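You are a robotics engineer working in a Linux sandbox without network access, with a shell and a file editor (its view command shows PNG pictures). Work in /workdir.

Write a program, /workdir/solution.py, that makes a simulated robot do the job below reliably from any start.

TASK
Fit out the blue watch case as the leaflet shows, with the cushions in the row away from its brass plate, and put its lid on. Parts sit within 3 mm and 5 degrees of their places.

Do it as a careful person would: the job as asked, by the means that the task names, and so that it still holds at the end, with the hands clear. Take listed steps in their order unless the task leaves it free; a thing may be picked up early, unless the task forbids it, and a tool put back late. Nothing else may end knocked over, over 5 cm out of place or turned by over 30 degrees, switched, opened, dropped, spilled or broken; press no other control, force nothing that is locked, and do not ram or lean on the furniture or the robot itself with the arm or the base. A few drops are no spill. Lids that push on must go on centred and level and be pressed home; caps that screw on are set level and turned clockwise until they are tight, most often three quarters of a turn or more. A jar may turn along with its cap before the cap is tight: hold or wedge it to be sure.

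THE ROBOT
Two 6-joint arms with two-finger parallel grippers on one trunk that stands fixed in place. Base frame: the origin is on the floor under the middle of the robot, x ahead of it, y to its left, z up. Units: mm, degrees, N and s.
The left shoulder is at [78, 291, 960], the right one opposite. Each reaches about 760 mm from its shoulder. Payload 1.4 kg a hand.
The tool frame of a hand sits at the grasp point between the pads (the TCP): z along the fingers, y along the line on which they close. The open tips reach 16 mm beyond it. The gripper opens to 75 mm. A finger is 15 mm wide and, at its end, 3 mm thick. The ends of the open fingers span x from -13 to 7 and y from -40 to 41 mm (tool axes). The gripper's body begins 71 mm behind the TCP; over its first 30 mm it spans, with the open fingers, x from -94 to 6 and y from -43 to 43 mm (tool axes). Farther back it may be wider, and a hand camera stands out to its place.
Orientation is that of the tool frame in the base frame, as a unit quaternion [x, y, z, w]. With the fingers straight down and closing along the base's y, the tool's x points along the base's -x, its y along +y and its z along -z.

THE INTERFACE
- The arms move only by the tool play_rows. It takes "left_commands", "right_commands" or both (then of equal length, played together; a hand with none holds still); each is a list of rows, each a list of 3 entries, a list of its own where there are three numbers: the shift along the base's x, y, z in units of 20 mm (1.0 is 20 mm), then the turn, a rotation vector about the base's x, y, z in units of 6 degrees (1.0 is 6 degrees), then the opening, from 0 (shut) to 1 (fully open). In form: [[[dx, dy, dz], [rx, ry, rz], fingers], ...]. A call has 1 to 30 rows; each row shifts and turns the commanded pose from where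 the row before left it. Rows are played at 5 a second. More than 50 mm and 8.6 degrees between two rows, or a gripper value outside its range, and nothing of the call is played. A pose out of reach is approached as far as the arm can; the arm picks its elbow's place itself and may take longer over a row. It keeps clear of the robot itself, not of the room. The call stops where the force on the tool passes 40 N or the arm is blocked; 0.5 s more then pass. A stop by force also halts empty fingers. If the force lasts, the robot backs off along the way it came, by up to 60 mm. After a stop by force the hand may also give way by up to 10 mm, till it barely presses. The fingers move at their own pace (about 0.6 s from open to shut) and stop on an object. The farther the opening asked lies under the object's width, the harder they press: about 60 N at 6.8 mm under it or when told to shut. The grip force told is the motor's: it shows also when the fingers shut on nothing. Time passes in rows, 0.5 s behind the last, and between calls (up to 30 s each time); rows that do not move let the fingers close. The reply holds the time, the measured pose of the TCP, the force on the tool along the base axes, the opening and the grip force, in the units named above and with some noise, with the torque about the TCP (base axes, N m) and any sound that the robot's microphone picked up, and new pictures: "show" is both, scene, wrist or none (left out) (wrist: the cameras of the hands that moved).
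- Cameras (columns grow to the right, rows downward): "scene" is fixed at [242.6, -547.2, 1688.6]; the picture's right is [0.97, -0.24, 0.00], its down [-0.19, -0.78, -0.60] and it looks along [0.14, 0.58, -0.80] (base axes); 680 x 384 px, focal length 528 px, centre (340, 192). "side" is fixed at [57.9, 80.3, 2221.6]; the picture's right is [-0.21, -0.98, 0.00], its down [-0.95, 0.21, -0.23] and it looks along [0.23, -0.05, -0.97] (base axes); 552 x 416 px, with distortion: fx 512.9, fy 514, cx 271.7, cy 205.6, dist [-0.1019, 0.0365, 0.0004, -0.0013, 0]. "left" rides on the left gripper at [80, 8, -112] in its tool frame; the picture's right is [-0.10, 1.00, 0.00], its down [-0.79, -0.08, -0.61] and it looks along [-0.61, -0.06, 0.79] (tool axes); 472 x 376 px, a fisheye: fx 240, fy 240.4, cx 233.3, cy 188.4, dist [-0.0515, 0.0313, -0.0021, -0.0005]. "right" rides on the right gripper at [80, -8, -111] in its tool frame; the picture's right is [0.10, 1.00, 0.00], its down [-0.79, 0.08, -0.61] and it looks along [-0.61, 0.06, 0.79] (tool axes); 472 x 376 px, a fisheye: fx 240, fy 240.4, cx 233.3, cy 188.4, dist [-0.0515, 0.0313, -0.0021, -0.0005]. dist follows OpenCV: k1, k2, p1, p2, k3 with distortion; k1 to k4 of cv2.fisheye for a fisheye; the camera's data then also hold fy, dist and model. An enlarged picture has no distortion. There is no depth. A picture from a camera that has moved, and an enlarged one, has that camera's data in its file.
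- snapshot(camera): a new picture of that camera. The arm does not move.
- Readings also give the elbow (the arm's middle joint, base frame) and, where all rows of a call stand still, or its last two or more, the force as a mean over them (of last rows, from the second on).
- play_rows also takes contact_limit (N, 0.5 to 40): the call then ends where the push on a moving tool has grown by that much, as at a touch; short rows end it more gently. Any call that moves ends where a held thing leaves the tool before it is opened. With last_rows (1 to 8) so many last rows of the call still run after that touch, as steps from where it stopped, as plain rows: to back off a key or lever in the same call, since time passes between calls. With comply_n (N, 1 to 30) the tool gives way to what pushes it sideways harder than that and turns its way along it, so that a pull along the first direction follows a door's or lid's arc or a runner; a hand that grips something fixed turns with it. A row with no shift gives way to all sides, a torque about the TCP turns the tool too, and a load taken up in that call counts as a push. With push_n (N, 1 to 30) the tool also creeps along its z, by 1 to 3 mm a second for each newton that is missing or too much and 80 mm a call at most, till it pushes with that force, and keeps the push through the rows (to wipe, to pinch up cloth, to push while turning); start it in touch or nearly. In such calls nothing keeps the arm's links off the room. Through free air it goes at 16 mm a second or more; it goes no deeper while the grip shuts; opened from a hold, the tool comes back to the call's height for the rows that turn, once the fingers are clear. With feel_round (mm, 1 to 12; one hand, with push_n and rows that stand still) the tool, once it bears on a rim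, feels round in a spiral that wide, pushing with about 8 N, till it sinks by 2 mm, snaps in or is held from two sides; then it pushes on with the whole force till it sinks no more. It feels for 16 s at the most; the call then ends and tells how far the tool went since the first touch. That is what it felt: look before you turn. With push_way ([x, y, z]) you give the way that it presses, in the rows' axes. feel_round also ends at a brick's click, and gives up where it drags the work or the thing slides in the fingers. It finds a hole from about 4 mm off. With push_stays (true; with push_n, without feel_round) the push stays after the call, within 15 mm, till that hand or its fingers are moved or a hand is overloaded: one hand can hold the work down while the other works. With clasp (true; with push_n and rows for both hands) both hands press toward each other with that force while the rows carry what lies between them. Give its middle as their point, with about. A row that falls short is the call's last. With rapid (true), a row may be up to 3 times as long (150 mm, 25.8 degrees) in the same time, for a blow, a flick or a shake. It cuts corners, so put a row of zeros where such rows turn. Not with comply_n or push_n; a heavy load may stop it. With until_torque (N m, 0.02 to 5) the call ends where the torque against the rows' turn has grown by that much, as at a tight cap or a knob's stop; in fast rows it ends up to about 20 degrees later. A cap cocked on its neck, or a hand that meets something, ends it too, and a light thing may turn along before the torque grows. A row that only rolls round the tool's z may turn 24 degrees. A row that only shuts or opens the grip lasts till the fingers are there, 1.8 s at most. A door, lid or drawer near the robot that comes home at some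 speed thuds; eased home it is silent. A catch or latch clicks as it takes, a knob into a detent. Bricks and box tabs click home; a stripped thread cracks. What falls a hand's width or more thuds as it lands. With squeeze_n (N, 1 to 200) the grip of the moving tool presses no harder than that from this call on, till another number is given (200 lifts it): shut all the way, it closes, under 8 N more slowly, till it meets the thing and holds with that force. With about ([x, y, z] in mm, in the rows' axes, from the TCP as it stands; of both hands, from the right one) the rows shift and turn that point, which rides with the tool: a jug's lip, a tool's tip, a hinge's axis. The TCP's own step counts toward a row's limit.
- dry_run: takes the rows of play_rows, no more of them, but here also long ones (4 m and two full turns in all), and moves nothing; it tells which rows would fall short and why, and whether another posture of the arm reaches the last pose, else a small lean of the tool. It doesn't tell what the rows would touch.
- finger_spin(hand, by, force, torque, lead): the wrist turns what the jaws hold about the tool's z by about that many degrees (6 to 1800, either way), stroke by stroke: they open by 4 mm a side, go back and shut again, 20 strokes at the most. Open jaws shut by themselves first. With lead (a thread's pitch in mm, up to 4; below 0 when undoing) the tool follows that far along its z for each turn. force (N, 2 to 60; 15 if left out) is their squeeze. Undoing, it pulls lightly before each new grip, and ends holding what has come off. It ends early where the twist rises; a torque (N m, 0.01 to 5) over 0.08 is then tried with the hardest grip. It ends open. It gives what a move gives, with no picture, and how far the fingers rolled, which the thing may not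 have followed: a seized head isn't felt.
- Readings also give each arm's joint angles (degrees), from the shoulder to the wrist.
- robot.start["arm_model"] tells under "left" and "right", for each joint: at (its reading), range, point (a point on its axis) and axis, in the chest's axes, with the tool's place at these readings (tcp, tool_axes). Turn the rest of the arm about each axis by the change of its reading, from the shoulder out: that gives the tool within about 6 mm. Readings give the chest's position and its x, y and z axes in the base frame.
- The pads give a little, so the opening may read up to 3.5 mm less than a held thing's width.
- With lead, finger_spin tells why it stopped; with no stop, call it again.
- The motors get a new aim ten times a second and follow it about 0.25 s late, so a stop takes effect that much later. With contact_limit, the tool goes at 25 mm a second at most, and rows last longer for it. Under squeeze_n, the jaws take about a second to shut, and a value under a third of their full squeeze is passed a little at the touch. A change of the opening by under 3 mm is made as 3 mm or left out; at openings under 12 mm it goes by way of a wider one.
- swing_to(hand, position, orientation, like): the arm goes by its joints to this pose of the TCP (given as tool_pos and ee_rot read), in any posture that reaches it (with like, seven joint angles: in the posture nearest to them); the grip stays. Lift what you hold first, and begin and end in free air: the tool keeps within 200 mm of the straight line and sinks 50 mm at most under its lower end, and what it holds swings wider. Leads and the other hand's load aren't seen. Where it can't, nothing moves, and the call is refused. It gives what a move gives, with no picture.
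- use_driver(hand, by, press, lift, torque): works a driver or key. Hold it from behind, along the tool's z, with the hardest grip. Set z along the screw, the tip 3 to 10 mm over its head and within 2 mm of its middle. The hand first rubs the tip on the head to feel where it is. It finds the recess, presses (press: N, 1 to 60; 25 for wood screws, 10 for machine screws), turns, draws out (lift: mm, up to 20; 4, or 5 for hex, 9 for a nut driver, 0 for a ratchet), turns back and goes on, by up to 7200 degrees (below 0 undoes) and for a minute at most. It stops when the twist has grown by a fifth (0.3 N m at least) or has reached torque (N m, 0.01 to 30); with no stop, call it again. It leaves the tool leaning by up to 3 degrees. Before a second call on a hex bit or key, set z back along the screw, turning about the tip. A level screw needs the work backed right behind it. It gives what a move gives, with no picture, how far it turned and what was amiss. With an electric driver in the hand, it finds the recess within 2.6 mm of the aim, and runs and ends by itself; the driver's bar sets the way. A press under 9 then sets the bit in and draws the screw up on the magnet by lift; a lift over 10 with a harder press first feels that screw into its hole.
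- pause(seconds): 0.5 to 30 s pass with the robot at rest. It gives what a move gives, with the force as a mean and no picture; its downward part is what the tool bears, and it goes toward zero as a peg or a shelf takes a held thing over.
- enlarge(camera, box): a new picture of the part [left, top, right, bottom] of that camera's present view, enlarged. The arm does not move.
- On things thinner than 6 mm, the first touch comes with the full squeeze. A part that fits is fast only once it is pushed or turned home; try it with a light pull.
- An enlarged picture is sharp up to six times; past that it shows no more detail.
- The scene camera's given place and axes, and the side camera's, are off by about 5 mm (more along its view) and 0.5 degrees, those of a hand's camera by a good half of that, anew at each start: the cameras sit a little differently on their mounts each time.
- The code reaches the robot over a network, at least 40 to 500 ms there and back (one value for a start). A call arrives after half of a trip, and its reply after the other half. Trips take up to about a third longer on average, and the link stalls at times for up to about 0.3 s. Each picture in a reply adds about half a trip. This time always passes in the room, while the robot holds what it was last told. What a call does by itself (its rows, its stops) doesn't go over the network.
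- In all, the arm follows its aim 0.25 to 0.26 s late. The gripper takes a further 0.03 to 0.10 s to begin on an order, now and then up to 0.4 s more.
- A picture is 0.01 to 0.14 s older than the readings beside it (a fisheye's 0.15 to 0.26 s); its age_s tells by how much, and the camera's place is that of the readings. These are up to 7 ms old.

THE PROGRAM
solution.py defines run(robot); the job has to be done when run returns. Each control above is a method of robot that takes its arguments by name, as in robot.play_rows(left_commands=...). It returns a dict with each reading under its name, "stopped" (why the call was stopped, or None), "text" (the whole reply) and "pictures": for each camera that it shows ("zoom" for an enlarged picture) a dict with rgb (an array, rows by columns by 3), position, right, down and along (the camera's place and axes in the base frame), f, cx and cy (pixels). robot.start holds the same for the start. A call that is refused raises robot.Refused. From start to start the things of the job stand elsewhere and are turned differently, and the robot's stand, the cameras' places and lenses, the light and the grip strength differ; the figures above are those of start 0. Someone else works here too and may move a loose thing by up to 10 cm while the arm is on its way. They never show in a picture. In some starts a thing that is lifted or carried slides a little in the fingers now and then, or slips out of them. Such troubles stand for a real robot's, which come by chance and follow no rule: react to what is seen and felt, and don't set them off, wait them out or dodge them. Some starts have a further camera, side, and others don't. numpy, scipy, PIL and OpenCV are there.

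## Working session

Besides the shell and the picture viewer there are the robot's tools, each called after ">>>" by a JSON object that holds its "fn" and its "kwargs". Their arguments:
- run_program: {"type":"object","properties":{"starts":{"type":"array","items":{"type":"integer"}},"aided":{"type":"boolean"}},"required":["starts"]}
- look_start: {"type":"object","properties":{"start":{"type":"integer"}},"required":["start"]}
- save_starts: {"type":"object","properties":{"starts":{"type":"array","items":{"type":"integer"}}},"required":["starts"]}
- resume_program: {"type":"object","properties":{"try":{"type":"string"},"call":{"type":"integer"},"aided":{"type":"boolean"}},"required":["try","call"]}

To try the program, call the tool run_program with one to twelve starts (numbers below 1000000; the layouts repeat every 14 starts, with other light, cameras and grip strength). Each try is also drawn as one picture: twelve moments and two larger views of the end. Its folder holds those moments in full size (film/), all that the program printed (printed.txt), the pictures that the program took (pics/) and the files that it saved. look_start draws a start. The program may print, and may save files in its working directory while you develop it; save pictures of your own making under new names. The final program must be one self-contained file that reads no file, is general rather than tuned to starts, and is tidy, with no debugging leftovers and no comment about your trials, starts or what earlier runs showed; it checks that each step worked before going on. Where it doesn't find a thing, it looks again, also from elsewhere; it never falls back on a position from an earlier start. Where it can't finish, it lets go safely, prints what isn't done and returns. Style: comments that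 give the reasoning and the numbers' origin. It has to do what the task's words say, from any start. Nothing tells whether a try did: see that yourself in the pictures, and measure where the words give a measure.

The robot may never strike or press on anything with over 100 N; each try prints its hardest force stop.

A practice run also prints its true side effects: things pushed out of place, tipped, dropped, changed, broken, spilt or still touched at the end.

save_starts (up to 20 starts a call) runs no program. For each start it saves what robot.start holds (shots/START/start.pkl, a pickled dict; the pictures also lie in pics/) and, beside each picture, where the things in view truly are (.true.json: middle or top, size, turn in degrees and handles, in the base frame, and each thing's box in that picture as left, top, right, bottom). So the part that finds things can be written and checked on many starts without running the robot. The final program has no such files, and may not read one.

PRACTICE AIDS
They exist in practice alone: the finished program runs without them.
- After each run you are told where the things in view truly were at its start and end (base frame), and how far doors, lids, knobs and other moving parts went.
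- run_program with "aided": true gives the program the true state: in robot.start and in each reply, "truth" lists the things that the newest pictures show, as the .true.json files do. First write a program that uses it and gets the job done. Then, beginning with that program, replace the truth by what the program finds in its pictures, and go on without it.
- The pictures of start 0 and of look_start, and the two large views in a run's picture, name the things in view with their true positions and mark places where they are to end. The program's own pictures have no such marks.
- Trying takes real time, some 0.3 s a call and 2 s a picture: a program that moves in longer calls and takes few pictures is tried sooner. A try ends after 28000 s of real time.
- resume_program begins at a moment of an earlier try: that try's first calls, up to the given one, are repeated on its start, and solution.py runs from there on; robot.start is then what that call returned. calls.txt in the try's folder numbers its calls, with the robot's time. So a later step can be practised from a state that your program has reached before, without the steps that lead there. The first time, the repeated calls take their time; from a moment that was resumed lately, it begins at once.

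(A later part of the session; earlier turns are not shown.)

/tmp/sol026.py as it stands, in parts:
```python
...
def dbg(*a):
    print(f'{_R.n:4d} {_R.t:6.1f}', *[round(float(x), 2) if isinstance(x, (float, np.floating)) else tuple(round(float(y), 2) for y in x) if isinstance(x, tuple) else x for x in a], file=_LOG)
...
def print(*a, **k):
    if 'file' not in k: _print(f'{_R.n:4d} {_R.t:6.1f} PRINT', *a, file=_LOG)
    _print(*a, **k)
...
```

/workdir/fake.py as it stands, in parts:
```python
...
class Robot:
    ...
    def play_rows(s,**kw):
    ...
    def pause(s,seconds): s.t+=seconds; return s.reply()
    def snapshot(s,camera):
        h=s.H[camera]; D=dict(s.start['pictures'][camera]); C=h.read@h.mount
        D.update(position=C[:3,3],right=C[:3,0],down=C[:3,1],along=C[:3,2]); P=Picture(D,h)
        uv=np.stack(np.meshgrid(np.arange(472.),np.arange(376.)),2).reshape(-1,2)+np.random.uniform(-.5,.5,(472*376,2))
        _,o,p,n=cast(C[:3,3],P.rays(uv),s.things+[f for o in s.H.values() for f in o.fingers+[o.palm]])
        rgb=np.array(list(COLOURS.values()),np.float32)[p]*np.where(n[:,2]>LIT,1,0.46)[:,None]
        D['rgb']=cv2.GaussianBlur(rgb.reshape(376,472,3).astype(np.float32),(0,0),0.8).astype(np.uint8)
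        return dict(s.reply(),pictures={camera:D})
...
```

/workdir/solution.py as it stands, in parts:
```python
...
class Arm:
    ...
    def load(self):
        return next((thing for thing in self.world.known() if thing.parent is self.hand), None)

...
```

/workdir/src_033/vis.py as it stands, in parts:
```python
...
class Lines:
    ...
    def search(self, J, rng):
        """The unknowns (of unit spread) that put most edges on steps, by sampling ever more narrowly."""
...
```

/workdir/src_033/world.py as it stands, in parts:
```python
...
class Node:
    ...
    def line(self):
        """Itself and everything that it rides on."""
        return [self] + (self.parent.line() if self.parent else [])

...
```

```bash
cd /workdir; cat src/fit.py; awk '$1>=405 && $1<=452 || $1>=717 && $1<=778' runs/033_start414/dbg.txt | grep -v "plate\|checkpoint" | cut -c1-170; grep "seated cushion" runs/033_start416/dbg.txt
```

```text
from arm import *
# ------------------------------------------------------------------------------------------------
# Fitting a held part into its seat
# ------------------------------------------------------------------------------------------------

TOUCH = 2.3         # N; five times the noise, and less than it takes to pivot the long divider in the jaws
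SWAY = 7.5          # mm; the soft wrist gives by about 5 before a part that rests on a rim begins to slide
AIMS = (0, 0, 1.3, -1.3, 0, 0)  # mm beside a slot, for each attempt with one grip; its mouth catches within 1.5


class Fitting:
    """A part has half a millimetre of play, and the arm strays by as much. So the part comes down
    tilted and a little off to one side, till its low corner is between the walls. It slides over
    till that corner bears on them, and only then comes level. Each step is short and ends by feeling
    for resistance. A divider that has landed beside its slot is swayed across it; any part that
    still doesn't go on is lifted and aimed anew.

    A stage is the low corner's height, how far the part has slid toward it, and the share of the tilt.
    """

    def __init__(self, case, arm, goal, look):
        self.case, self.arm, self.thing, self.goal, self.look = case, arm, arm.load, goal, look
        kind = self.thing.kind
        self.slotted = 'divider' in kind
        # The low side; how much lower it is along x and y; the low corner's depth; the slide's start and end.
        if self.slotted:    # the end near the camera goes first; the long one is less tilted, and reaches farther out
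            low = goal[:2, 0].round() * np.sign(self.thing.T[:3, 0] @ arm.hand.T[:3, 0])
            dips, self.depth, self.before, self.after = 18 * low, 23, -0.7 * (kind == 'long divider'), 2.5
        elif kind == 'lid':     # it goes round the liner, so the slide is reversed; this tilt spares the reach
            low = np.sign(apply(inv(case.T), PIVOT[arm.side]))[:2]
            dips, self.depth, self.before, self.after = (9, 7) * low, 30, 3.5, -4
        else:       # a cushion's round edges guide it in as it is; the outer rolls slide up to their walls
            dips, self.depth, self.before, self.after = np.array(DIPS.get(kind, (0, 0))), 27.5, -3, 2.5
            low = np.sign(dips + [goal[0, 3] - CELLS[0] if kind == 'roll' else 0, 0])
        self.low, self.across = np.r_[low, 0], np.cross(UP, np.r_[low, 0])
        self.foot = np.array(corners(*zip(self.thing.shape.low[:2], self.thing.shape.high[:2]), (0,)))
        size = np.ptp(apply(goal, self.foot), axis=0)[:2]
        self.tilt = np.degrees(np.cross(UP, np.r_[dips / size, 0]))
        self.corner, self.length = np.r_[low * size / 2, 0], size.max()
        self.offset = np.zeros(2)       # mm across a divider: of all of it, and of its high end alone
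        self.free, self.misses = arm.felt, 0

    def target(self, height, slid, tilted, sway=(0, 0)):
        aside, swung = self.offset + sway
        turn = UP * swung / self.length
        shift = self.low * slid + self.across * aside - np.cross(turn, self.corner)
        T = nudged(self.goal, np.r_[shift, self.tilt * tilted + np.degrees(turn)])
        return raised(T, height - apply(T, self.foot)[:, 2].min())

    def jaws(self, *stage):
        return self.arm.jaws_for(self.case.T @ self.target(*stage))

    def in_case(self, points):
        return apply(inv(self.case.T) @ self.thing.T, points)

    def heights(self):
        return self.in_case(self.foot)[:, 2]

    def pass_through(self, start, end, limit=TOUCH, sway=(SWAY, 0)):
        """Step from one stage to another. False as soon as something is in the way, and stays there."""
        way = norm(apply(self.target(*end), self.foot) - apply(self.target(*start), self.foot)).max()
        for stage in np.linspace(start, end, int(np.ceil(way / 3.2)) + 1)[1:]:
            self.arm.inch(self.jaws(*stage))
            dbg_step(self, stage)
            if self.arm.resistance(self.free) > limit and self.slotted and self.heights().max() > self.goal[2, 3] + 5:
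                self.arm.sway(twist_to(self.jaws(*stage), self.jaws(*stage, sway)))
                dbg_step(self, stage, 'sway')
            if self.arm.resistance(self.free) > limit:
                return False
        return True

    def dip(self):
        """Bring the low corner between the walls. False if it has landed on them."""
        # A sinking arm drifts outward by about 0.9 mm. A divider overlaps the liner by only 2.8, so its
        # end is also aimed farther over that, or it could come down inside it and beside the slot.
        drift = 0.9 * unit((self.thing.T[:3, 3] - PIVOT[self.arm.side]) * [1, 1, 0]) @ self.case.T[:3, :3]
        over = self.before + self.slotted * (0.7 - drift @ self.low)
        self.offset[0] -= self.slotted * drift @ self.across
        hover, mouth, down = (RIM + 12, over, 1), (RIM - 3, over, 1), (self.depth, self.before, 1)
        self.arm.go(self.jaws(*hover))
        self.look()
        self.free = self.arm.felt
        passed = self.pass_through(hover, mouth) and self.pass_through(mouth, down)
        height = self.heights().min()
        dbg('  dip', passed, height, self.offset, over)
        if self.slotted and not passed and SHELL - 5 < height < (RIM + SHELL) / 2:
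            # It has found the slot, but stands on the shell behind it. The next aim is the same, only shorter.
            self.before, self.misses = self.before - 1.1, self.misses - 1
            return False
        return passed or height < (RIM + SHELL) / 2

    def level(self, drop):
        """Slide the low corner home and bring the others down beside it. Gives the last stage, if they are in."""
        home = (self.depth, self.after, 1)
        self.pass_through((self.depth, self.before, 1), home, np.inf)
        self.look(pushed=True)
        if self.slotted:    # the low end is in its slot, so any offset that it seems to have is the picture's
            self.offset[0] = (self.in_case(self.goal[:3, :3].T @ self.corner) - self.goal[:3, 3]) @ self.across
        self.arm.inch(self.jaws(*home))
        # A part is in once its high corner is well below what that could land on: for a divider
        # the shell, for the lid the liner, for the others a divider, whose top is at 33.7.
        if self.slotted:
            inside, last = SHELL - 4, (SHELL - 12, self.after, 0.35)
        elif self.thing.kind == 'lid':
            inside, last = (RIM + SHELL) / 2, (SHELL - 0.5, self.after, 0)
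        else:
            inside, last = 31, (max(self.depth, FLOOR + min(drop(), DROP)), self.after, 0)
        passed = self.pass_through(home, last, TOUCH if self.slotted else 2.5 * TOUCH, (0, SWAY))
        passed &= self.arm.resistance(self.free) < TOUCH
        dbg('  level', passed, self.heights().max(), self.offset, self.after)
        return last if passed or self.heights().max() < inside else None

    def sink(self, stage, drop):
        """Go down till the part stands, or till it is that far above its seat. False if it sticks."""
        bottom = self.goal[2, 3] + (drop or -5)
        self.pass_through(stage, (min(bottom, stage[0]), self.after / 3, 0), (3 if self.slotted else 2) * TOUCH)
        dbg('  sink', drop, self.arm.resistance(self.free), twist_to(self.goal, inv(self.case.T) @ self.thing.T))
        return self.heights().mean() < self.goal[2, 3] + drop + 5

    def enter(self, drop):
        """True once the part is in; if not, it is lifted clear again. drop() tells how high the fingers must stay."""
        self.offset = np.array([AIMS[self.misses], -AIMS[self.misses - 1]], float) * self.slotted
        stage = self.dip() and self.level(drop)
        if stage and self.sink(stage, min(drop(), DROP + 1)):
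            return True
        self.misses += 1
        self.arm.rise(RIM + 16 - self.heights().min())
        return False
 405  722.6 grip error [-0.2 -0.3  0.8 -0.  -0.  -0.3] [ 0.1 -0.   0. ]
 408  726.1 gap 40.1 44.0 in hand [-0.5  0.3 -0.5 -0.2  0.2  0.6]
 412  732.0   held [-0.8 -0.   0.1 -0.1  0.4  0. ] (0.74, 53.27) gap 40.1
 414  736.4 put down at [ 1.5 -0.  -0.  -0.  -0.1 -0.1]
 418  740.8 === MOVE cushion right lean 35 seat 7 cost 3.93 from [ 660.5 -291.   740. ] to [90. 30.  6.] wall 1042
 423  748.8 grip error [-0.8  0.9 -0.7  0.1  0.5  0.1] [ 0.2 -0.   0. ]
 426  752.2 gap 39.1 44.0 in hand [-2.8  0.1 -2.5 -0.3 -0.2 -0.7]
 430  759.0   held [-0.2 -0.   0.2 -0.   0.1 -0. ] (0.78, 55.8) gap 39.1
 433  762.3   held [-0.1 -0.   0.  -0.  -0.   0. ] (0.85, 57.2) gap 39.1
 434  764.9     step (45.0, -3.0, 1.0) h 43.0 43.2 R -0.1 [-0.29, 0.02, 0.02] low [0.8 0.4] high [ 1.5 -0.2]
 435  766.6     step (42.0, -3.0, 1.0) h 40.6 40.6 R -0.1 [-0.34, 0.01, 0.03] low [0.1 0.1] high [ 0.4 -0.1]
 436  768.2     step (39.0, -3.0, 1.0) h 39.2 39.2 R -0.4 [-0.69, 0.03, 0.02] low [ 0.2 -0.3] high [ 0.6 -0.5]
 437  770.1     step (36.0, -3.0, 1.0) h 36.9 37.2 R 0.1 [-0.21, 0.03, 0.03] low [ 0.4 -0.5] high [ 0.5 -0.5]
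 438  772.0     step (33.0, -3.0, 1.0) h 35.1 35.6 R 0.3 [0.05, 0.02, -0.02] low [-0.8  1.2] high [-0.8  1.2]
 439  773.8     step (30.25, -3.0, 1.0) h 32.3 32.7 R 0.3 [-0.44, 0.02, 0.09] low [-0.8  0.7] high [-0.8  0.7]
 440  775.7     step (27.5, -3.0, 1.0) h 28.6 29.0 R 0.2 [-0.21, 0.03, 0.04] low [-0.9  0.5] high [-1.   0.6]
 440  775.7   dip True 28.62 [0. 0.] -3.0
 442  776.9   held [ 0.1 -0.   0.   0.   0.   0. ] (0.79, 50.52) gap 39.1
 443  779.2   level True 28.61 [0. 0.] 2.5
 444  781.1     step (24.88, 2.08, 0.0) h 24.4 24.6 R 0.3 [0.06, 0.02, 0.03] low [-1.1  0.4] high [-1.1  0.4]
 445  782.7     step (22.25, 1.67, 0.0) h 22.8 23.1 R 0.5 [-0.11, -0.02, 0.07] low [-0.5  1. ] high [-0.4  1. ]
 446  784.6     step (19.62, 1.25, 0.0) h 19.8 19.8 R 0.1 [-0.12, -0.01, 0.03] low [-0.4  0.7] high [-0.4  0.7]
 447  786.3     step (17.0, 0.83, 0.0) h 18.8 18.8 R 0.4 [-0.46, 0.07, 0.08] low [-0.4  0.8] high [-0.4  0.8]
 447  786.3   sink 11.0 0.39 [-0.4  0.8 12.8 -0.   0.   0. ]
 451  790.6   seated cushion [ 1.7 -0.6 -0.2  0.1  0.6  0.8] 0.88 40.19
 451  790.6 === MOVE roll left lean 20 seat 8 cost 1.01 from [395.5 -87.  740.5] to [-108.6  -30.     6. ] wall 1129
 717 1267.2   seated cushion [ 0.1 -0.1 -0.9  1.3  0.6  0.7] 0.95 31.44
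 717 1267.2   seated cushion [ 1.2  0.2 -1.1  2.4  0.9 -0.2] 0.8 28.76
 717 1267.2   seated cushion [ 0.1 -0.3 -0.9  1.2  0.3 -0.3] 0.97 26.08
 717 1267.2   seated cushion [ 2.5  0.1 -1.   1.6 -0.1  0.9] 0.9 24.0
 717 1267.2 PRINT The cushion sits badly, and is taken out again.
 717 1267.2 === MOVE cushion right lean 28 seat None cost 12.91 from [582.9 -24.1 744.8] to [ 568.  -100.9  740. ] wall 1719
 724 1286.2 grip short [ 5.2  1.8  9.   0.7 -1.3 -0.2] [ 0.5 -0.  -0. ]
 725 1287.7 grip error [-3.5 -0.4 -1.  -0.5  0.8  0.2] [-0.7  0.  -0. ]
 728 1290.8 gap 38.9 44.0 in hand [-4.4 -0.3 -0.7  0.5 -2.3  0. ]
 732 1296.8   held [0.1 0.1 0.1 0.  0.1 0. ] (0.51, 44.21) gap 38.9
 734 1301.4 put down at [ 3.4 -0.2  0.1 -0.1  0.3 -0.2]
 738 1305.7 === MOVE cushion right lean 35 seat 7 cost 4.27 from [ 572.5 -101.3  740. ] to [90. 30.  6.] wall 1763
 743 1313.7 grip error [-0.3 -0.1  1.5  0.1  0.2  0.3] [-0.9 -0.   0. ]
 747 1318.5 gap 38.9 44.0 in hand [-1.3  0.  -0.   0.1  0.2 -0.3]
 751 1324.5   held [-0.5  0.1  0.3  0.   0.2 -0. ] (0.78, 55.8) gap 38.9
 754 1328.0   held [-0.1  0.   0.1 -0.   0.  -0. ] (0.83, 57.42) gap 38.9
 755 1330.7     step (45.0, -3.0, 1.0) h 46.6 46.6 R 0.2 [-0.04, -0.01, -0.03] low [-0.3  0.3] high [-0.   0.1]
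 756 1332.6     step (42.0, -3.0, 1.0) h 43.1 43.2 R 0.4 [0.02, -0.04, 0.03] low [ 0.  -0.1] high [ 0.3 -0.3]
 757 1334.5     step (39.0, -3.0, 1.0) h 39.4 39.5 R 0.3 [-0.33, -0.07, -0.02] low [ 0.1 -0.4] high [ 0.4 -0.6]
 758 1336.4     step (36.0, -3.0, 1.0) h 36.4 36.6 R 0.4 [0.0, -0.05, -0.02] low [-0.5  0.7] high [-0.2  0.5]
 759 1338.2     step (33.0, -3.0, 1.0) h 32.0 32.3 R 0.4 [-0.08, -0.04, -0.04] low [0.4 0.2] high [0.4 0.2]
 760 1339.9     step (30.25, -3.0, 1.0) h 31.8 32.2 R 0.5 [-0.05, -0.06, -0.02] low [-0.3  0.3] high [-0.3  0.3]
 761 1341.8     step (27.5, -3.0, 1.0) h 28.0 28.1 R 0.4 [0.18, -0.02, -0.01] low [0.5 0.3] high [0.5 0.2]
 761 1341.8   dip True 27.98 [0. 0.] -3.0
 763 1343.0   held [ 0.2 -0.  -0.  -0.  -0.   0. ] (0.77, 49.45) gap 38.9
 764 1345.5   level True 27.56 [0. 0.] 2.5
 765 1347.2     step (24.8, 2.17, 0.0) h 24.8 24.9 R 0.1 [-0.19, -0.03, -0.02] low [-0.1  0.1] high [-0.1  0.1]
 766 1348.9     step (22.1, 1.83, 0.0) h 21.7 21.7 R 0.8 [0.1, -0.08, 0.03] low [-0.2  0.7] high [-0.2  0.7]
 767 1350.6     step (19.4, 1.5, 0.0) h 20.3 20.3 R 0.1 [-0.25, -0.04, 0.0] low [-0.4  0.4] high [-0.4  0.4]
 768 1352.4     step (16.7, 1.17, 0.0) h 16.1 16.4 R 0.3 [-0.29, -0.07, 0.02] low [-0.3  0.4] high [-0.4  0.5]
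 769 1354.1     step (14.0, 0.83, 0.0) h 15.1 15.5 R 0.4 [0.2, -0.03, 0.0] low [-0.4  0.6] high [-0.3  0.6]
 769 1354.1   sink 8.0 0.44 [-0.4  0.6  9.3  0.3  0.2 -0. ]
 773 1358.4   seated cushion [ 2.7 -0.3 -0.9 -0.3  0.8 -0.7] 0.87 37.36
 777 1368.5   seated cushion [ 3.3 -0.5 -0.9  0.   0.4 -0.7] 0.98 24.46
 777 1368.5   seated cushion [ 3.3 -0.5 -0.9  0.   0.4 -0.7] 0.98 24.46
 777 1368.5   seated cushion [-0.1 -0.3 -0.8  1.   0.6  0.8] 0.95 32.46
 777 1368.5   seated cushion [ 1.   0.1 -1.1  1.3  1.2 -0.2] 0.77 31.71
 777 1368.5   seated cushion [-0.5 -0.  -1.   1.5  1.  -0.1] 0.96 26.46
 777 1368.5 === MOVE lid left lean 48 seat 13 cost 2.77 from [533.8 358.9 740. ] to [ 0.  0. 29.] wall 1860
 272  461.8   seated cushion [ 0.7 -1.   0.1  1.6  0.5 -0.2] 0.93 31.78
 327  552.8   seated cushion [ 1.5 -1.1  0.1  1.8  0.6  0.5] 0.93 29.82
 382  649.4   seated cushion [-0.6 -1.2 -0.1  1.6 -0.3  0.2] 0.91 34.06
 437  745.6   seated cushion [ 0.9 -1.1  0.   2.3  0.2 -0.1] 0.91 39.39
 681 1158.6   seated cushion [ 0.3  0.1 -1.   2.2  1.2 -0.5] 0.76 33.42
 681 1158.6   seated cushion [ 1.9  0.1 -1.   2.2  0.4  0.4] 0.92 27.48
 681 1158.6   seated cushion [-0.7  0.2 -1.2  2.5  0.3  0.2] 0.94 33.51
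 681 1158.6   seated cushion [ 1.3 -0.  -0.8  2.  -0.1  0. ] 0.97 19.24
```

```bash
cd /workdir; cat > cs.py <<'E'
import glob,re,numpy as np,sys
R=[]
for f in sorted(glob.glob('runs/02[5-9]*/dbg.txt')+glob.glob('runs/03*/dbg.txt')):
    cur=None; run=f.split('/')[1]
    for l in open(f):
        m=re.search(r'MOVE (.*) (left|right) lean (\d+) seat (\w+)',l)
        if m:
            cur=dict(run=run,side=m[2],lean=int(m[3]),seat=int(m[4]),n=int(l.split()[0])) if m[1]=='cushion' and m[4]!='None' else None
        if not cur: continue
        v=lambda: np.array(l[l.rindex('[')+1:l.rindex(']')].split(),float)
        if 'in hand' in l: cur['gap']=float(l.split()[3]); cur['inhand']=v()
        if ' sink ' in l: cur['drop']=float(l.split()[3]); cur['sink']=v(); cur['R']=float(l.split()[4])
        if 'seated cushion' in l and 'sink' in cur: cur['off']=v(); R.append(cur); cur=None
if __name__=='__main__':
    d=np.array([r['off'][0]-r['sink'][0] for r in R]); s=np.array([r['sink'][0] for r in R]); o=np.array([r['off'][0] for r in R])
    print(len(R),'sink',s.mean().round(2),s.std().round(2),'jump',d.mean().round(2),d.std().round(2),'off',o.mean().round(2),o.std().round(2),'corr',np.corrcoef(s,d)[0,1].round(2))
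    for key in (lambda r:(r['side'],r['seat']),lambda r:(r['side'],r['lean']),lambda r:int(r['drop']//3*3)):
        for k in sorted({key(r) for r in R}):
            i=[j for j,r in enumerate(R) if key(r)==k]; print(k,len(i),'sink %.1f %.1f jump %.1f %.1f off %.1f %.1f'%(s[i].mean(),s[i].std(),d[i].mean(),d[i].std(),o[i].mean(),o[i].std()))
    P=[(a['off'][0]-a['sink'][0],b['off'][0]-b['sink'][0]) for a,b in zip(R,R[1:]) if a['run']==b['run'] and a['side']==b['side']]
    print('consecutive same hand corr',len(P),np.corrcoef(np.array(P).T)[0,1])
    for r in R:
        if abs(r['off'][0])>1.8: print(r['run'],r['n'],r['side'],r['lean'],r['seat'],'drop',r['drop'],'R',r['R'],'gap',r['gap'],'sink',r['sink'],'off',r['off'])
E
python3 cs.py
```

```text
203 sink 0.08 0.5 jump -0.02 0.94 off 0.06 0.96 corr -0.23
('left', 4) 53 sink 0.0 0.5 jump 0.0 0.9 off 0.0 0.8
('left', 5) 46 sink 0.1 0.4 jump -0.2 0.9 off -0.0 0.9
('left', 6) 39 sink 0.2 0.5 jump 0.1 1.0 off 0.3 0.9
('left', 7) 23 sink 0.4 0.5 jump -0.3 0.5 off 0.1 0.7
('right', 4) 1 sink -1.0 0.0 jump 0.1 0.0 off -0.9 0.0
('right', 5) 4 sink 0.3 0.6 jump 0.1 0.6 off 0.4 0.7
('right', 6) 9 sink -0.1 0.4 jump -0.2 0.7 off -0.4 0.7
('right', 7) 28 sink -0.2 0.4 jump 0.2 1.4 off 0.0 1.4
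('left', 10) 3 sink 0.0 0.5 jump 0.7 1.2 off 0.8 1.0
('left', 20) 67 sink 0.1 0.4 jump 0.1 0.8 off 0.1 0.8
('left', 28) 56 sink 0.2 0.5 jump -0.1 0.9 off 0.1 0.8
('left', 35) 23 sink 0.4 0.5 jump -0.3 0.7 off 0.1 0.9
('left', 42) 4 sink -0.2 0.5 jump -0.0 1.3 off -0.2 1.1
('left', 48) 6 sink -0.3 0.3 jump -0.1 0.7 off -0.4 0.8
('left', 54) 2 sink 0.4 0.6 jump -1.6 0.0 off -1.2 0.6
('right', 10) 7 sink -0.3 0.4 jump 0.3 1.9 off 0.1 2.0
('right', 20) 2 sink 0.5 0.7 jump -0.5 0.2 off 0.0 0.5
('right', 28) 12 sink 0.1 0.4 jump 0.1 1.0 off 0.3 0.8
('right', 35) 15 sink -0.3 0.4 jump 0.2 1.1 off -0.0 1.2
('right', 42) 6 sink -0.5 0.3 jump -0.2 0.4 off -0.7 0.7
0 23 sink -0.1 0.5 jump 0.4 1.0 off 0.3 1.0
3 42 sink 0.1 0.5 jump -0.1 0.8 off -0.0 0.8
6 89 sink 0.1 0.5 jump -0.1 1.0 off 0.1 1.0
9 44 sink 0.1 0.5 jump -0.1 0.8 off 0.0 0.9
12 5 sink 0.3 0.8 jump -0.4 0.4 off -0.1 0.9
consecutive same hand corr 130 0.3253864414793361
025_start13 365 left 20 4 drop 8.0 R 0.57 gap 38.1 sink [-0.6 -0.9  8.1 -0.3 -0.1  0.1] off [ 2.2 -1.2 -1.9  0.8  1.1 -1.9]
027_start202 409 left 28 6 drop 6.0 R 0.51 gap 39.4 sink [-0.4  1.6  6.9  0.3 -0.1  0.1] off [ 3.8 -0.1 -0.5  3.5  0.8 -0.7]
027_start207 465 right 28 7 drop 8.0 R 0.61 gap 40.5 sink [0.2 0.4 9.8 0.  0.  0.1] off [ 2.4 -0.6 -0.1  2.5  1.1 -0.4]
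027_start207 527 right 10 7 drop 0.0 R 3.59 gap 36.0 sink [-0.4 -0.4  0.1  0.1  0.3  0. ] off [ 2.9 -0.1 -0.2  0.2  1.6  1.3]
027_start213 310 left 20 5 drop 5.0 R 0.51 gap 40.5 sink [0.2 0.3 6.  0.  0.1 0. ] off [-2.6 -0.8  0.1  1.9 -1.1  1.6]
028_start301 381 right 35 6 drop 9.0 R 0.62 gap 40.9 sink [-0.6  0.8 10.8  0.4  0.1  0.1] off [-2.  -0.3 -0.5  0.4 -0.4 -0.2]
028_start302 504 right 35 7 drop 10.0 R 0.8 gap 40.3 sink [-0.7  0.7  9.8 -0.   0.1  0. ] off [-2.2 -0.9  0.2  1.4 -0.7 -1.1]
028_start306 372 left 35 6 drop 8.0 R 0.56 gap 39.0 sink [ 0.9  1.1  9.1  0.5 -0.2 -0.1] off [ 2.7 -0.8 -0.6  0.7  1.   0.4]
028_start308 238 left 28 5 drop 10.0 R 0.51 gap 40.6 sink [ 0.7  1.8 10.   0.2  0.1 -0.1] off [ 2.1 -1.5 -0.2  2.1  0.5  0.9]
028_start309 237 left 10 4 drop 8.0 R 0.69 gap 39.1 sink [-0.3 -0.3  8.  -0.   0.2  0.2] off [ 2.1 -0.8  0.   1.3  0.9 -0.9]
030_start311 581 left 20 7 drop 6.0 R -0.11 gap 39.3 sink [-0.4 -0.9  5.5 -0.3  0.2  0.1] off [-1.9 -1.4  0.3  1.8 -0.9 -0.1]
030_start314 374 left 20 5 drop 2.0 R 0.05 gap 40.0 sink [ 0.7 -0.   2.7  0.1 -0.2 -0.1] off [ 1.9 -1.   0.   1.8  0.9 -0.4]
033_start414 738 right 35 7 drop 8.0 R 0.44 gap 38.9 sink [-0.4  0.6  9.3  0.3  0.2 -0. ] off [ 2.7 -0.3 -0.9 -0.3  0.8 -0.7]
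033_start417 527 right 10 7 drop 7.0 R 0.87 gap 40.3 sink [-0.5 -0.1  5.6 -0.1  0.1 -0. ] off [-3.8 -1.2 -0.3  0.6 -1.4  0.4]
```

```bash
cd /workdir; python3 - <<'E'
from cs import R
for a,b in zip(R,R[1:]):
    for b in [x for x in R if x['run']==a['run'] and x['seat']==a['seat'] and x['n']>a['n']][:1]:
        print(a['run'],a['seat'],a['side'],a['lean'],a['drop'],round(a['off'][0]-a['sink'][0],1),'->',b['side'],b['lean'],b['drop'],round(b['off'][0]-b['sink'][0],1))
import cv2,numpy as np
d='runs/033_start414/'
ims=[cv2.resize(cv2.imread(d+f'o{n:04d}.jpg')[60:560,170:770],None,fx=1.25,fy=1.25) for n in (754,763,773,777)]
cv2.imwrite('v/c414.png',np.vstack([np.hstack(ims[:2]),np.hstack(ims[2:])]))
E
```

```text
025_start13 4 left 20 8.0 2.8 -> left 20 0.0 1.9
025_start13 4 left 20 0.0 1.9 -> left 20 6.0 0.3
027_start202 6 left 28 6.0 4.2 -> left 28 0.0 1.3
027_start207 7 right 28 8.0 2.2 -> right 10 0.0 3.3
027_start207 7 right 10 0.0 3.3 -> right 10 0.0 1.4
027_start212 7 left 35 12.0 -0.2 -> left 35 0.0 0.6
027_start213 5 left 20 5.0 -2.8 -> left 20 0.0 -0.2
028_start305 4 left 54 3.0 -1.6 -> right 35 0.0 0.1
028_start306 6 left 35 8.0 1.8 -> left 35 0.0 0.8
028_start308 5 left 28 10.0 1.4 -> left 20 0.0 -0.2
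028_start309 4 left 10 8.0 2.4 -> left 10 0.0 -0.1
030_start319 5 left 42 8.0 -1.3 -> right 20 0.0 -0.3
030_start319 7 right 10 9.0 0.6 -> right 10 0.0 -1.3
033_start413 7 right 28 9.0 0.9 -> right 28 0.0 1.2
033_start414 7 right 35 11.0 2.1 -> right 35 8.0 3.1
033_start417 5 left 48 9.0 -0.8 -> right 20 0.0 -0.7
033_start417 7 right 10 7.0 -3.3 -> right 10 0.0 0.8
033_start417 7 right 10 0.0 0.8 -> right 10 0.0 0.7
```

View /workdir/v/c414.png

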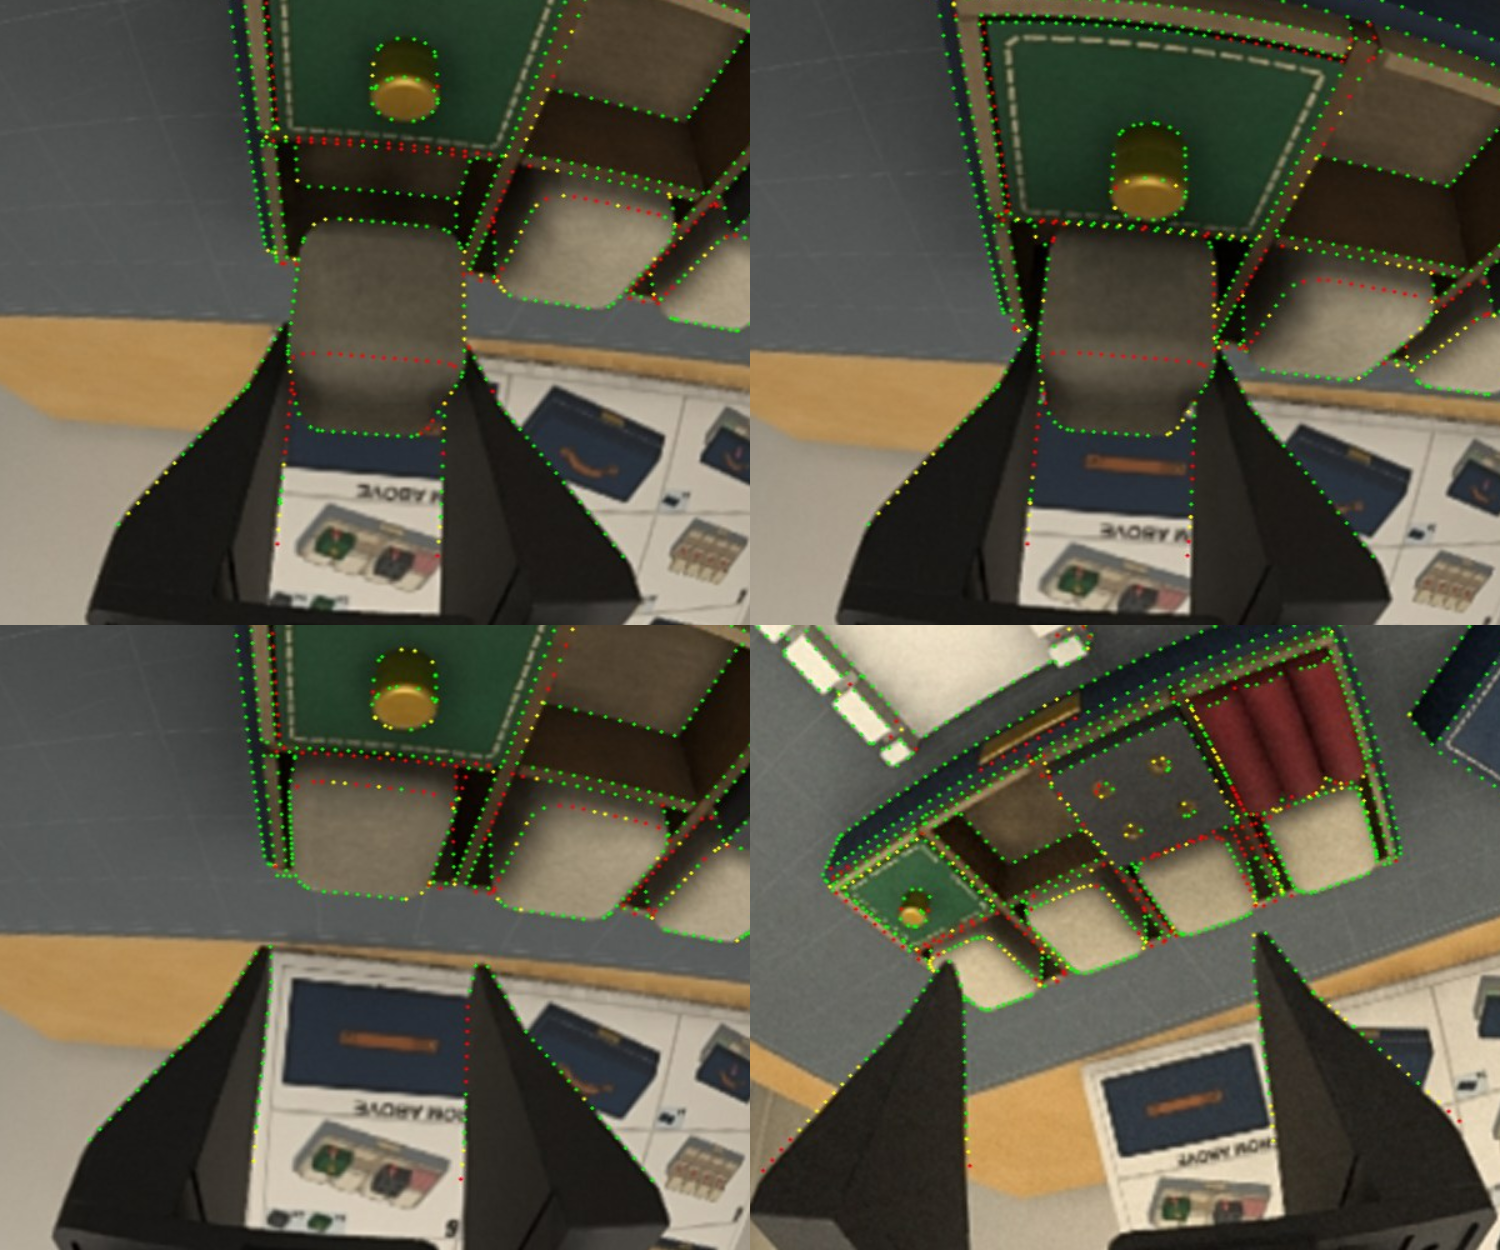

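```bash
cd /workdir; sed -n '445,450p' runs/033_start414/calls.txt; python3 - <<'E'
import pickle
C={c[0]:c for c in pickle.load(open('runs/033_start414/calls.pkl','rb'))}
for n in (447,448,449): print(n,C[n][1],{k:(v if not isinstance(v,list) else (len(v),v[-1])) for k,v in C[n][2].items()},C[n][3]['right_finger_gap'],C[n][3]['right_gripper_force'],C[n][3]['right_tool_pos'],C[n][3]['t'])
E
cat > exp8.py <<'E'
STAGES = [51]
def run(robot):
    print(robot.start['right_finger_gap'], robot.start['right_tool_pos'])
    for o in STAGES:
        r = robot.play_rows(right_commands=[[[0, 0, 0], [0, 0, 0], o / 75]] * 2)
        print(o, r['right_finger_gap'], r['right_gripper_force'], r['right_tool_pos'])
    robot.play_rows(right_commands=[[[0, 0, 0.4], [0, 0, 0], o / 75]] * 6)
    robot.pause(seconds=1)
    robot.snapshot(camera='right')
E
cp exp8.py solution.py
```

```text
445 782.7 s play_rows
446 784.6 s play_rows
447 786.3 s play_rows
448 787.5 s play_rows
449 789.4 s play_rows
450 790.6 s pause
447 play_rows {'right_commands': (5, [[0.0, 0.0, 0.0], [0.0, 0.0, 0.0], 0.0])} 39.1 9.1 [571.0, -26.9, 792.8] 786.3
448 play_rows {'right_commands': (2, [[0.0, 0.0, 0.0], [0.0, 0.0, 0.0], 0.68])} 51.1 0.1 [570.1, -26.7, 790.6] 787.5
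449 play_rows {'right_commands': (6, [[0.0, 0.0, 0.0], [0.0, 0.0, 0.0], 0.68])} 51.1 0.0 [568.7, -28.4, 833.1] 789.4
```

>>> {"fn": "resume_program", "kwargs": {"try": "033_start414", "call": 447}}

```text
start 414: the program ran to its end; ended at 791 s after 4 calls; force stops 0; side effects: none; picture: runs/034_start414/film.png
truly, at the start (base frame, mm): watch case middle [609.0, 54.0, 758.0], turned -80.0 degrees; long divider middle [457.0, 58.0, 762.0], turned -92.0 degrees; short divider middle [425.0, 59.0, 762.0], turned -92.0 degrees; short divider middle [393.0, 60.0, 762.0], turned -92.0 degrees; short divider middle [361.0, 61.0, 762.0], turned -92.0 degrees; watch cushion middle [473.0, -309.0, 761.0], turned 87.0 degrees; watch cushion middle [550.0, -177.0, 761.0], turned 27.0 degrees; watch cushion middle [556.0, -326.0, 761.0], turned -91.0 degrees; watch cushion middle [711.0, -294.0, 761.0], turned 75.0 degrees; ring roll middle [483.0, -158.0, 760.0], turned -4.0 degrees; ring roll middle [390.0, -89.0, 760.0], turned 46.0 degrees; ring roll middle [720.0, -192.0, 760.0], turned 58.0 degrees; cufflink pad middle [385.0, -288.0, 760.0], turned 64.0 degrees; stud coffer middle [408.0, -202.0, 761.0], turned -92.0 degrees; case lid middle [531.0, 355.0, 767.0], turned 131.0 degrees; thumb nut middle [450.0, 525.0, 747.0], turned -90.0 degrees
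truly, at the end (base frame, mm): watch case middle [549.0, 63.0, 758.0], turned -91.0 degrees; long divider middle [550.0, 63.0, 760.0], turned -91.0 degrees; short divider middle [551.0, 123.0, 760.0], turned -2.0 degrees; short divider middle [550.0, 62.0, 760.0], turned -1.0 degrees; short divider middle [548.0, 3.0, 760.0], turned -1.0 degrees; watch cushion middle [582.0, 152.0, 767.0], turned -90.0 degrees; watch cushion middle [579.0, 32.0, 767.0], turned 88.0 degrees; watch cushion middle [580.0, 90.0, 767.0], turned 88.0 degrees; watch cushion middle [577.0, -30.0, 767.0], turned 90.0 degrees; ring roll middle [483.0, -158.0, 760.0], turned -4.0 degrees; ring roll middle [390.0, -89.0, 760.0], turned 46.0 degrees; ring roll middle [720.0, -192.0, 760.0], turned 58.0 degrees; cufflink pad middle [385.0, -288.0, 760.0], turned 64.0 degrees; stud coffer middle [408.0, -202.0, 761.0], turned -92.0 degrees; case lid middle [531.0, 355.0, 767.0], turned 131.0 degrees; divider holder middle [406.0, 59.0, 749.0], turned -93.0 degrees
39.1 [571.1, -27.1, 792.8]
51 51.1 0.0 [570.1, -26.6, 790.3]
```

```bash
cd /workdir; sed 's/STAGES = .*/STAGES = [44, 51]/' exp8.py > solution.py
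```

```text
(no output)
```

>>> {"fn": "resume_program", "kwargs": {"try": "033_start414", "call": 447}}

```text
start 414: the program ran to its end; ended at 792 s after 5 calls; force stops 0; side effects: none; picture: runs/035_start414/film.png
truly, at the start (base frame, mm): watch case middle [609.0, 54.0, 758.0], turned -80.0 degrees; long divider middle [457.0, 58.0, 762.0], turned -92.0 degrees; short divider middle [425.0, 59.0, 762.0], turned -92.0 degrees; short divider middle [393.0, 60.0, 762.0], turned -92.0 degrees; short divider middle [361.0, 61.0, 762.0], turned -92.0 degrees; watch cushion middle [473.0, -309.0, 761.0], turned 87.0 degrees; watch cushion middle [550.0, -177.0, 761.0], turned 27.0 degrees; watch cushion middle [556.0, -326.0, 761.0], turned -91.0 degrees; watch cushion middle [711.0, -294.0, 761.0], turned 75.0 degrees; ring roll middle [483.0, -158.0, 760.0], turned -4.0 degrees; ring roll middle [390.0, -89.0, 760.0], turned 46.0 degrees; ring roll middle [720.0, -192.0, 760.0], turned 58.0 degrees; cufflink pad middle [385.0, -288.0, 760.0], turned 64.0 degrees; stud coffer middle [408.0, -202.0, 761.0], turned -92.0 degrees; case lid middle [531.0, 355.0, 767.0], turned 131.0 degrees; thumb nut middle [450.0, 525.0, 747.0], turned -90.0 degrees
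truly, at the end (base frame, mm): watch case middle [548.0, 61.0, 758.0], turned -92.0 degrees; long divider middle [548.0, 61.0, 760.0], turned -92.0 degrees; short divider middle [551.0, 121.0, 760.0], turned -2.0 degrees; short divider middle [549.0, 61.0, 760.0], turned -2.0 degrees; short divider middle [547.0, 1.0, 760.0], turned -2.0 degrees; watch cushion middle [582.0, 150.0, 767.0], turned -91.0 degrees; watch cushion middle [577.0, 30.0, 767.0], turned 88.0 degrees; watch cushion middle [579.0, 89.0, 767.0], turned 88.0 degrees; watch cushion middle [575.0, -31.0, 767.0], turned 87.0 degrees; ring roll middle [483.0, -158.0, 760.0], turned -4.0 degrees; ring roll middle [390.0, -89.0, 760.0], turned 46.0 degrees; ring roll middle [720.0, -192.0, 760.0], turned 58.0 degrees; cufflink pad middle [385.0, -288.0, 760.0], turned 64.0 degrees; stud coffer middle [408.0, -202.0, 761.0], turned -92.0 degrees; case lid middle [531.0, 355.0, 767.0], turned 131.0 degrees; divider holder middle [406.0, 59.0, 749.0], turned -93.0 degrees
39.1 [571.1, -27.1, 792.8]
44 44.2 0.0 [569.3, -27.4, 789.5]
51 50.4 0.0 [569.4, -27.3, 789.6]
```

```bash
cd /workdir; printf 'def run(robot):\n    robot.snapshot(camera="right")\n' > solution.py
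```

```text
(no output)
```

>>> {"fn": "resume_program", "kwargs": {"try": "033_start414", "call": 447}}

```text
start 414: the program ran to its end; ended at 787 s after 1 calls; force stops 0; side effects: case cushion3 is still touched; picture: runs/036_start414/film.png
truly, at the start (base frame, mm): watch case middle [609.0, 54.0, 758.0], turned -80.0 degrees; long divider middle [457.0, 58.0, 762.0], turned -92.0 degrees; short divider middle [425.0, 59.0, 762.0], turned -92.0 degrees; short divider middle [393.0, 60.0, 762.0], turned -92.0 degrees; short divider middle [361.0, 61.0, 762.0], turned -92.0 degrees; watch cushion middle [473.0, -309.0, 761.0], turned 87.0 degrees; watch cushion middle [550.0, -177.0, 761.0], turned 27.0 degrees; watch cushion middle [556.0, -326.0, 761.0], turned -91.0 degrees; watch cushion middle [711.0, -294.0, 761.0], turned 75.0 degrees; ring roll middle [483.0, -158.0, 760.0], turned -4.0 degrees; ring roll middle [390.0, -89.0, 760.0], turned 46.0 degrees; ring roll middle [720.0, -192.0, 760.0], turned 58.0 degrees; cufflink pad middle [385.0, -288.0, 760.0], turned 64.0 degrees; stud coffer middle [408.0, -202.0, 761.0], turned -92.0 degrees; case lid middle [531.0, 355.0, 767.0], turned 131.0 degrees; thumb nut middle [450.0, 525.0, 747.0], turned -90.0 degrees
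truly, at the end (base frame, mm): watch case middle [549.0, 63.0, 758.0], turned -91.0 degrees; long divider middle [550.0, 63.0, 760.0], turned -91.0 degrees; short divider middle [551.0, 123.0, 760.0], turned -2.0 degrees; short divider middle [550.0, 62.0, 760.0], turned -1.0 degrees; short divider middle [548.0, 3.0, 760.0], turned -1.0 degrees; watch cushion middle [582.0, 152.0, 767.0], turned -90.0 degrees; watch cushion middle [579.0, 32.0, 767.0], turned 88.0 degrees; watch cushion middle [580.0, 90.0, 767.0], turned 88.0 degrees; watch cushion middle [577.0, -27.0, 780.0], turned 89.0 degrees; ring roll middle [483.0, -158.0, 760.0], turned -4.0 degrees; ring roll middle [390.0, -89.0, 760.0], turned 46.0 degrees; ring roll middle [720.0, -192.0, 760.0], turned 58.0 degrees; cufflink pad middle [385.0, -288.0, 760.0], turned 64.0 degrees; stud coffer middle [408.0, -202.0, 761.0], turned -92.0 degrees; case lid middle [531.0, 355.0, 767.0], turned 131.0 degrees; divider holder middle [406.0, 59.0, 749.0], turned -93.0 degrees
```

```bash
cd /workdir; cat > solution.py <<'E'
def run(robot):
    robot.snapshot(camera='right')
    for o in (0, 42.5, 46, 51):
        r = robot.play_rows(right_commands=[[[0, 0, 0], [0, 0, 0], o / 75]] * 3)
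        print(o, r['right_finger_gap'], r['right_gripper_force'], r['right_tool_pos'], r['right_ee_rot'], r['right_joint angles'], r.get('right_mean force'), r['right_torque'])
        robot.pause(seconds=0.5)
        robot.snapshot(camera='right')
E
```

```text
(no output)
```

>>> {"fn": "resume_program", "kwargs": {"try": "033_start414", "call": 447}}

```text
start 414: the program ran to its end; ended at 798 s after 13 calls; force stops 0; side effects: case short2 is still touched; case shell is still touched; picture: runs/037_start414/film.png
truly, at the start (base frame, mm): watch case middle [609.0, 54.0, 758.0], turned -80.0 degrees; long divider middle [457.0, 58.0, 762.0], turned -92.0 degrees; short divider middle [425.0, 59.0, 762.0], turned -92.0 degrees; short divider middle [393.0, 60.0, 762.0], turned -92.0 degrees; short divider middle [361.0, 61.0, 762.0], turned -92.0 degrees; watch cushion middle [473.0, -309.0, 761.0], turned 87.0 degrees; watch cushion middle [550.0, -177.0, 761.0], turned 27.0 degrees; watch cushion middle [556.0, -326.0, 761.0], turned -91.0 degrees; watch cushion middle [711.0, -294.0, 761.0], turned 75.0 degrees; ring roll middle [483.0, -158.0, 760.0], turned -4.0 degrees; ring roll middle [390.0, -89.0, 760.0], turned 46.0 degrees; ring roll middle [720.0, -192.0, 760.0], turned 58.0 degrees; cufflink pad middle [385.0, -288.0, 760.0], turned 64.0 degrees; stud coffer middle [408.0, -202.0, 761.0], turned -92.0 degrees; case lid middle [531.0, 355.0, 767.0], turned 131.0 degrees; thumb nut middle [450.0, 525.0, 747.0], turned -90.0 degrees
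truly, at the end (base frame, mm): watch case middle [549.0, 63.0, 758.0], turned -91.0 degrees; long divider middle [550.0, 63.0, 760.0], turned -92.0 degrees; short divider middle [551.0, 122.0, 760.0], turned -2.0 degrees; short divider middle [550.0, 62.0, 760.0], turned -1.0 degrees; short divider middle [548.0, 3.0, 760.0], turned -1.0 degrees; watch cushion middle [582.0, 151.0, 767.0], turned -90.0 degrees; watch cushion middle [578.0, 32.0, 767.0], turned 88.0 degrees; watch cushion middle [580.0, 90.0, 767.0], turned 88.0 degrees; watch cushion middle [577.0, -28.0, 767.0], turned 88.0 degrees; ring roll middle [483.0, -158.0, 760.0], turned -4.0 degrees; ring roll middle [390.0, -89.0, 760.0], turned 46.0 degrees; ring roll middle [720.0, -192.0, 760.0], turned 58.0 degrees; cufflink pad middle [385.0, -288.0, 760.0], turned 64.0 degrees; stud coffer middle [408.0, -202.0, 761.0], turned -92.0 degrees; case lid middle [531.0, 355.0, 767.0], turned 131.0 degrees; divider holder middle [406.0, 59.0, 749.0], turned -93.0 degrees
0 39.1 8.6 [571.1, -27.1, 792.7] [0.003, 0.956, -0.031, 0.292] [32.0, 63.3, 0.0, 53.8, 34.9, 110.3, 27.2] [0.45, -0.08, 0.29] [0.0, 0.05, -0.01]
42.5 42.5 1.4 [569.3, -27.4, 789.8] [0.002, 0.956, -0.033, 0.291] [32.0, 63.2, 0.0, 54.6, 34.3, 110.4, 27.2] [0.65, 0.09, 0.27] [-0.01, 0.02, 0.0]
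46 46.3 0.1 [569.2, -27.4, 789.8] [0.002, 0.956, -0.033, 0.291] [32.1, 63.3, 0.0, 54.5, 34.4, 110.4, 27.2] [-0.63, -0.5, 0.21] [0.02, 0.01, -0.02]
51 50.4 0.1 [569.1, -27.1, 789.8] [0.002, 0.956, -0.033, 0.291] [32.1, 63.3, 0.0, 54.5, 34.4, 110.4, 27.2] [-0.24, -0.29, 0.07] [0.01, -0.01, 0.01]
```

```bash
cd /workdir; ls runs/037_start414/pics; python3 - <<'E'
import cv2,glob,numpy as np
fs=[f for f in sorted(glob.glob('runs/037_start414/pics/*right.png'))][-5:]
ims=[]
for f in fs:
    im=cv2.resize(cv2.imread(f)[60:260,150:340],None,fx=2.7,fy=2.7,interpolation=cv2.INTER_CUBIC); im=np.clip(im*1.5,0,255).astype(np.uint8)
    for x in range(0,im.shape[1],54): cv2.line(im,(x,0),(x,8),(0,255,255),1); cv2.line(im,(x,290),(x,298),(0,255,255),1)
    cv2.putText(im,f[-13:],(5,25),0,0.6,(0,255,255),1); ims.append(im)
cv2.imwrite('v/d414.png',np.vstack([np.hstack(ims[:3]),np.hstack(ims[3:]+[ims[0]*0])]))
E
```

```text
501_right.json
501_right.png
504_right.json
504_right.png
507_right.json
507_right.png
510_right.json
510_right.png
513_right.json
513_right.png
```

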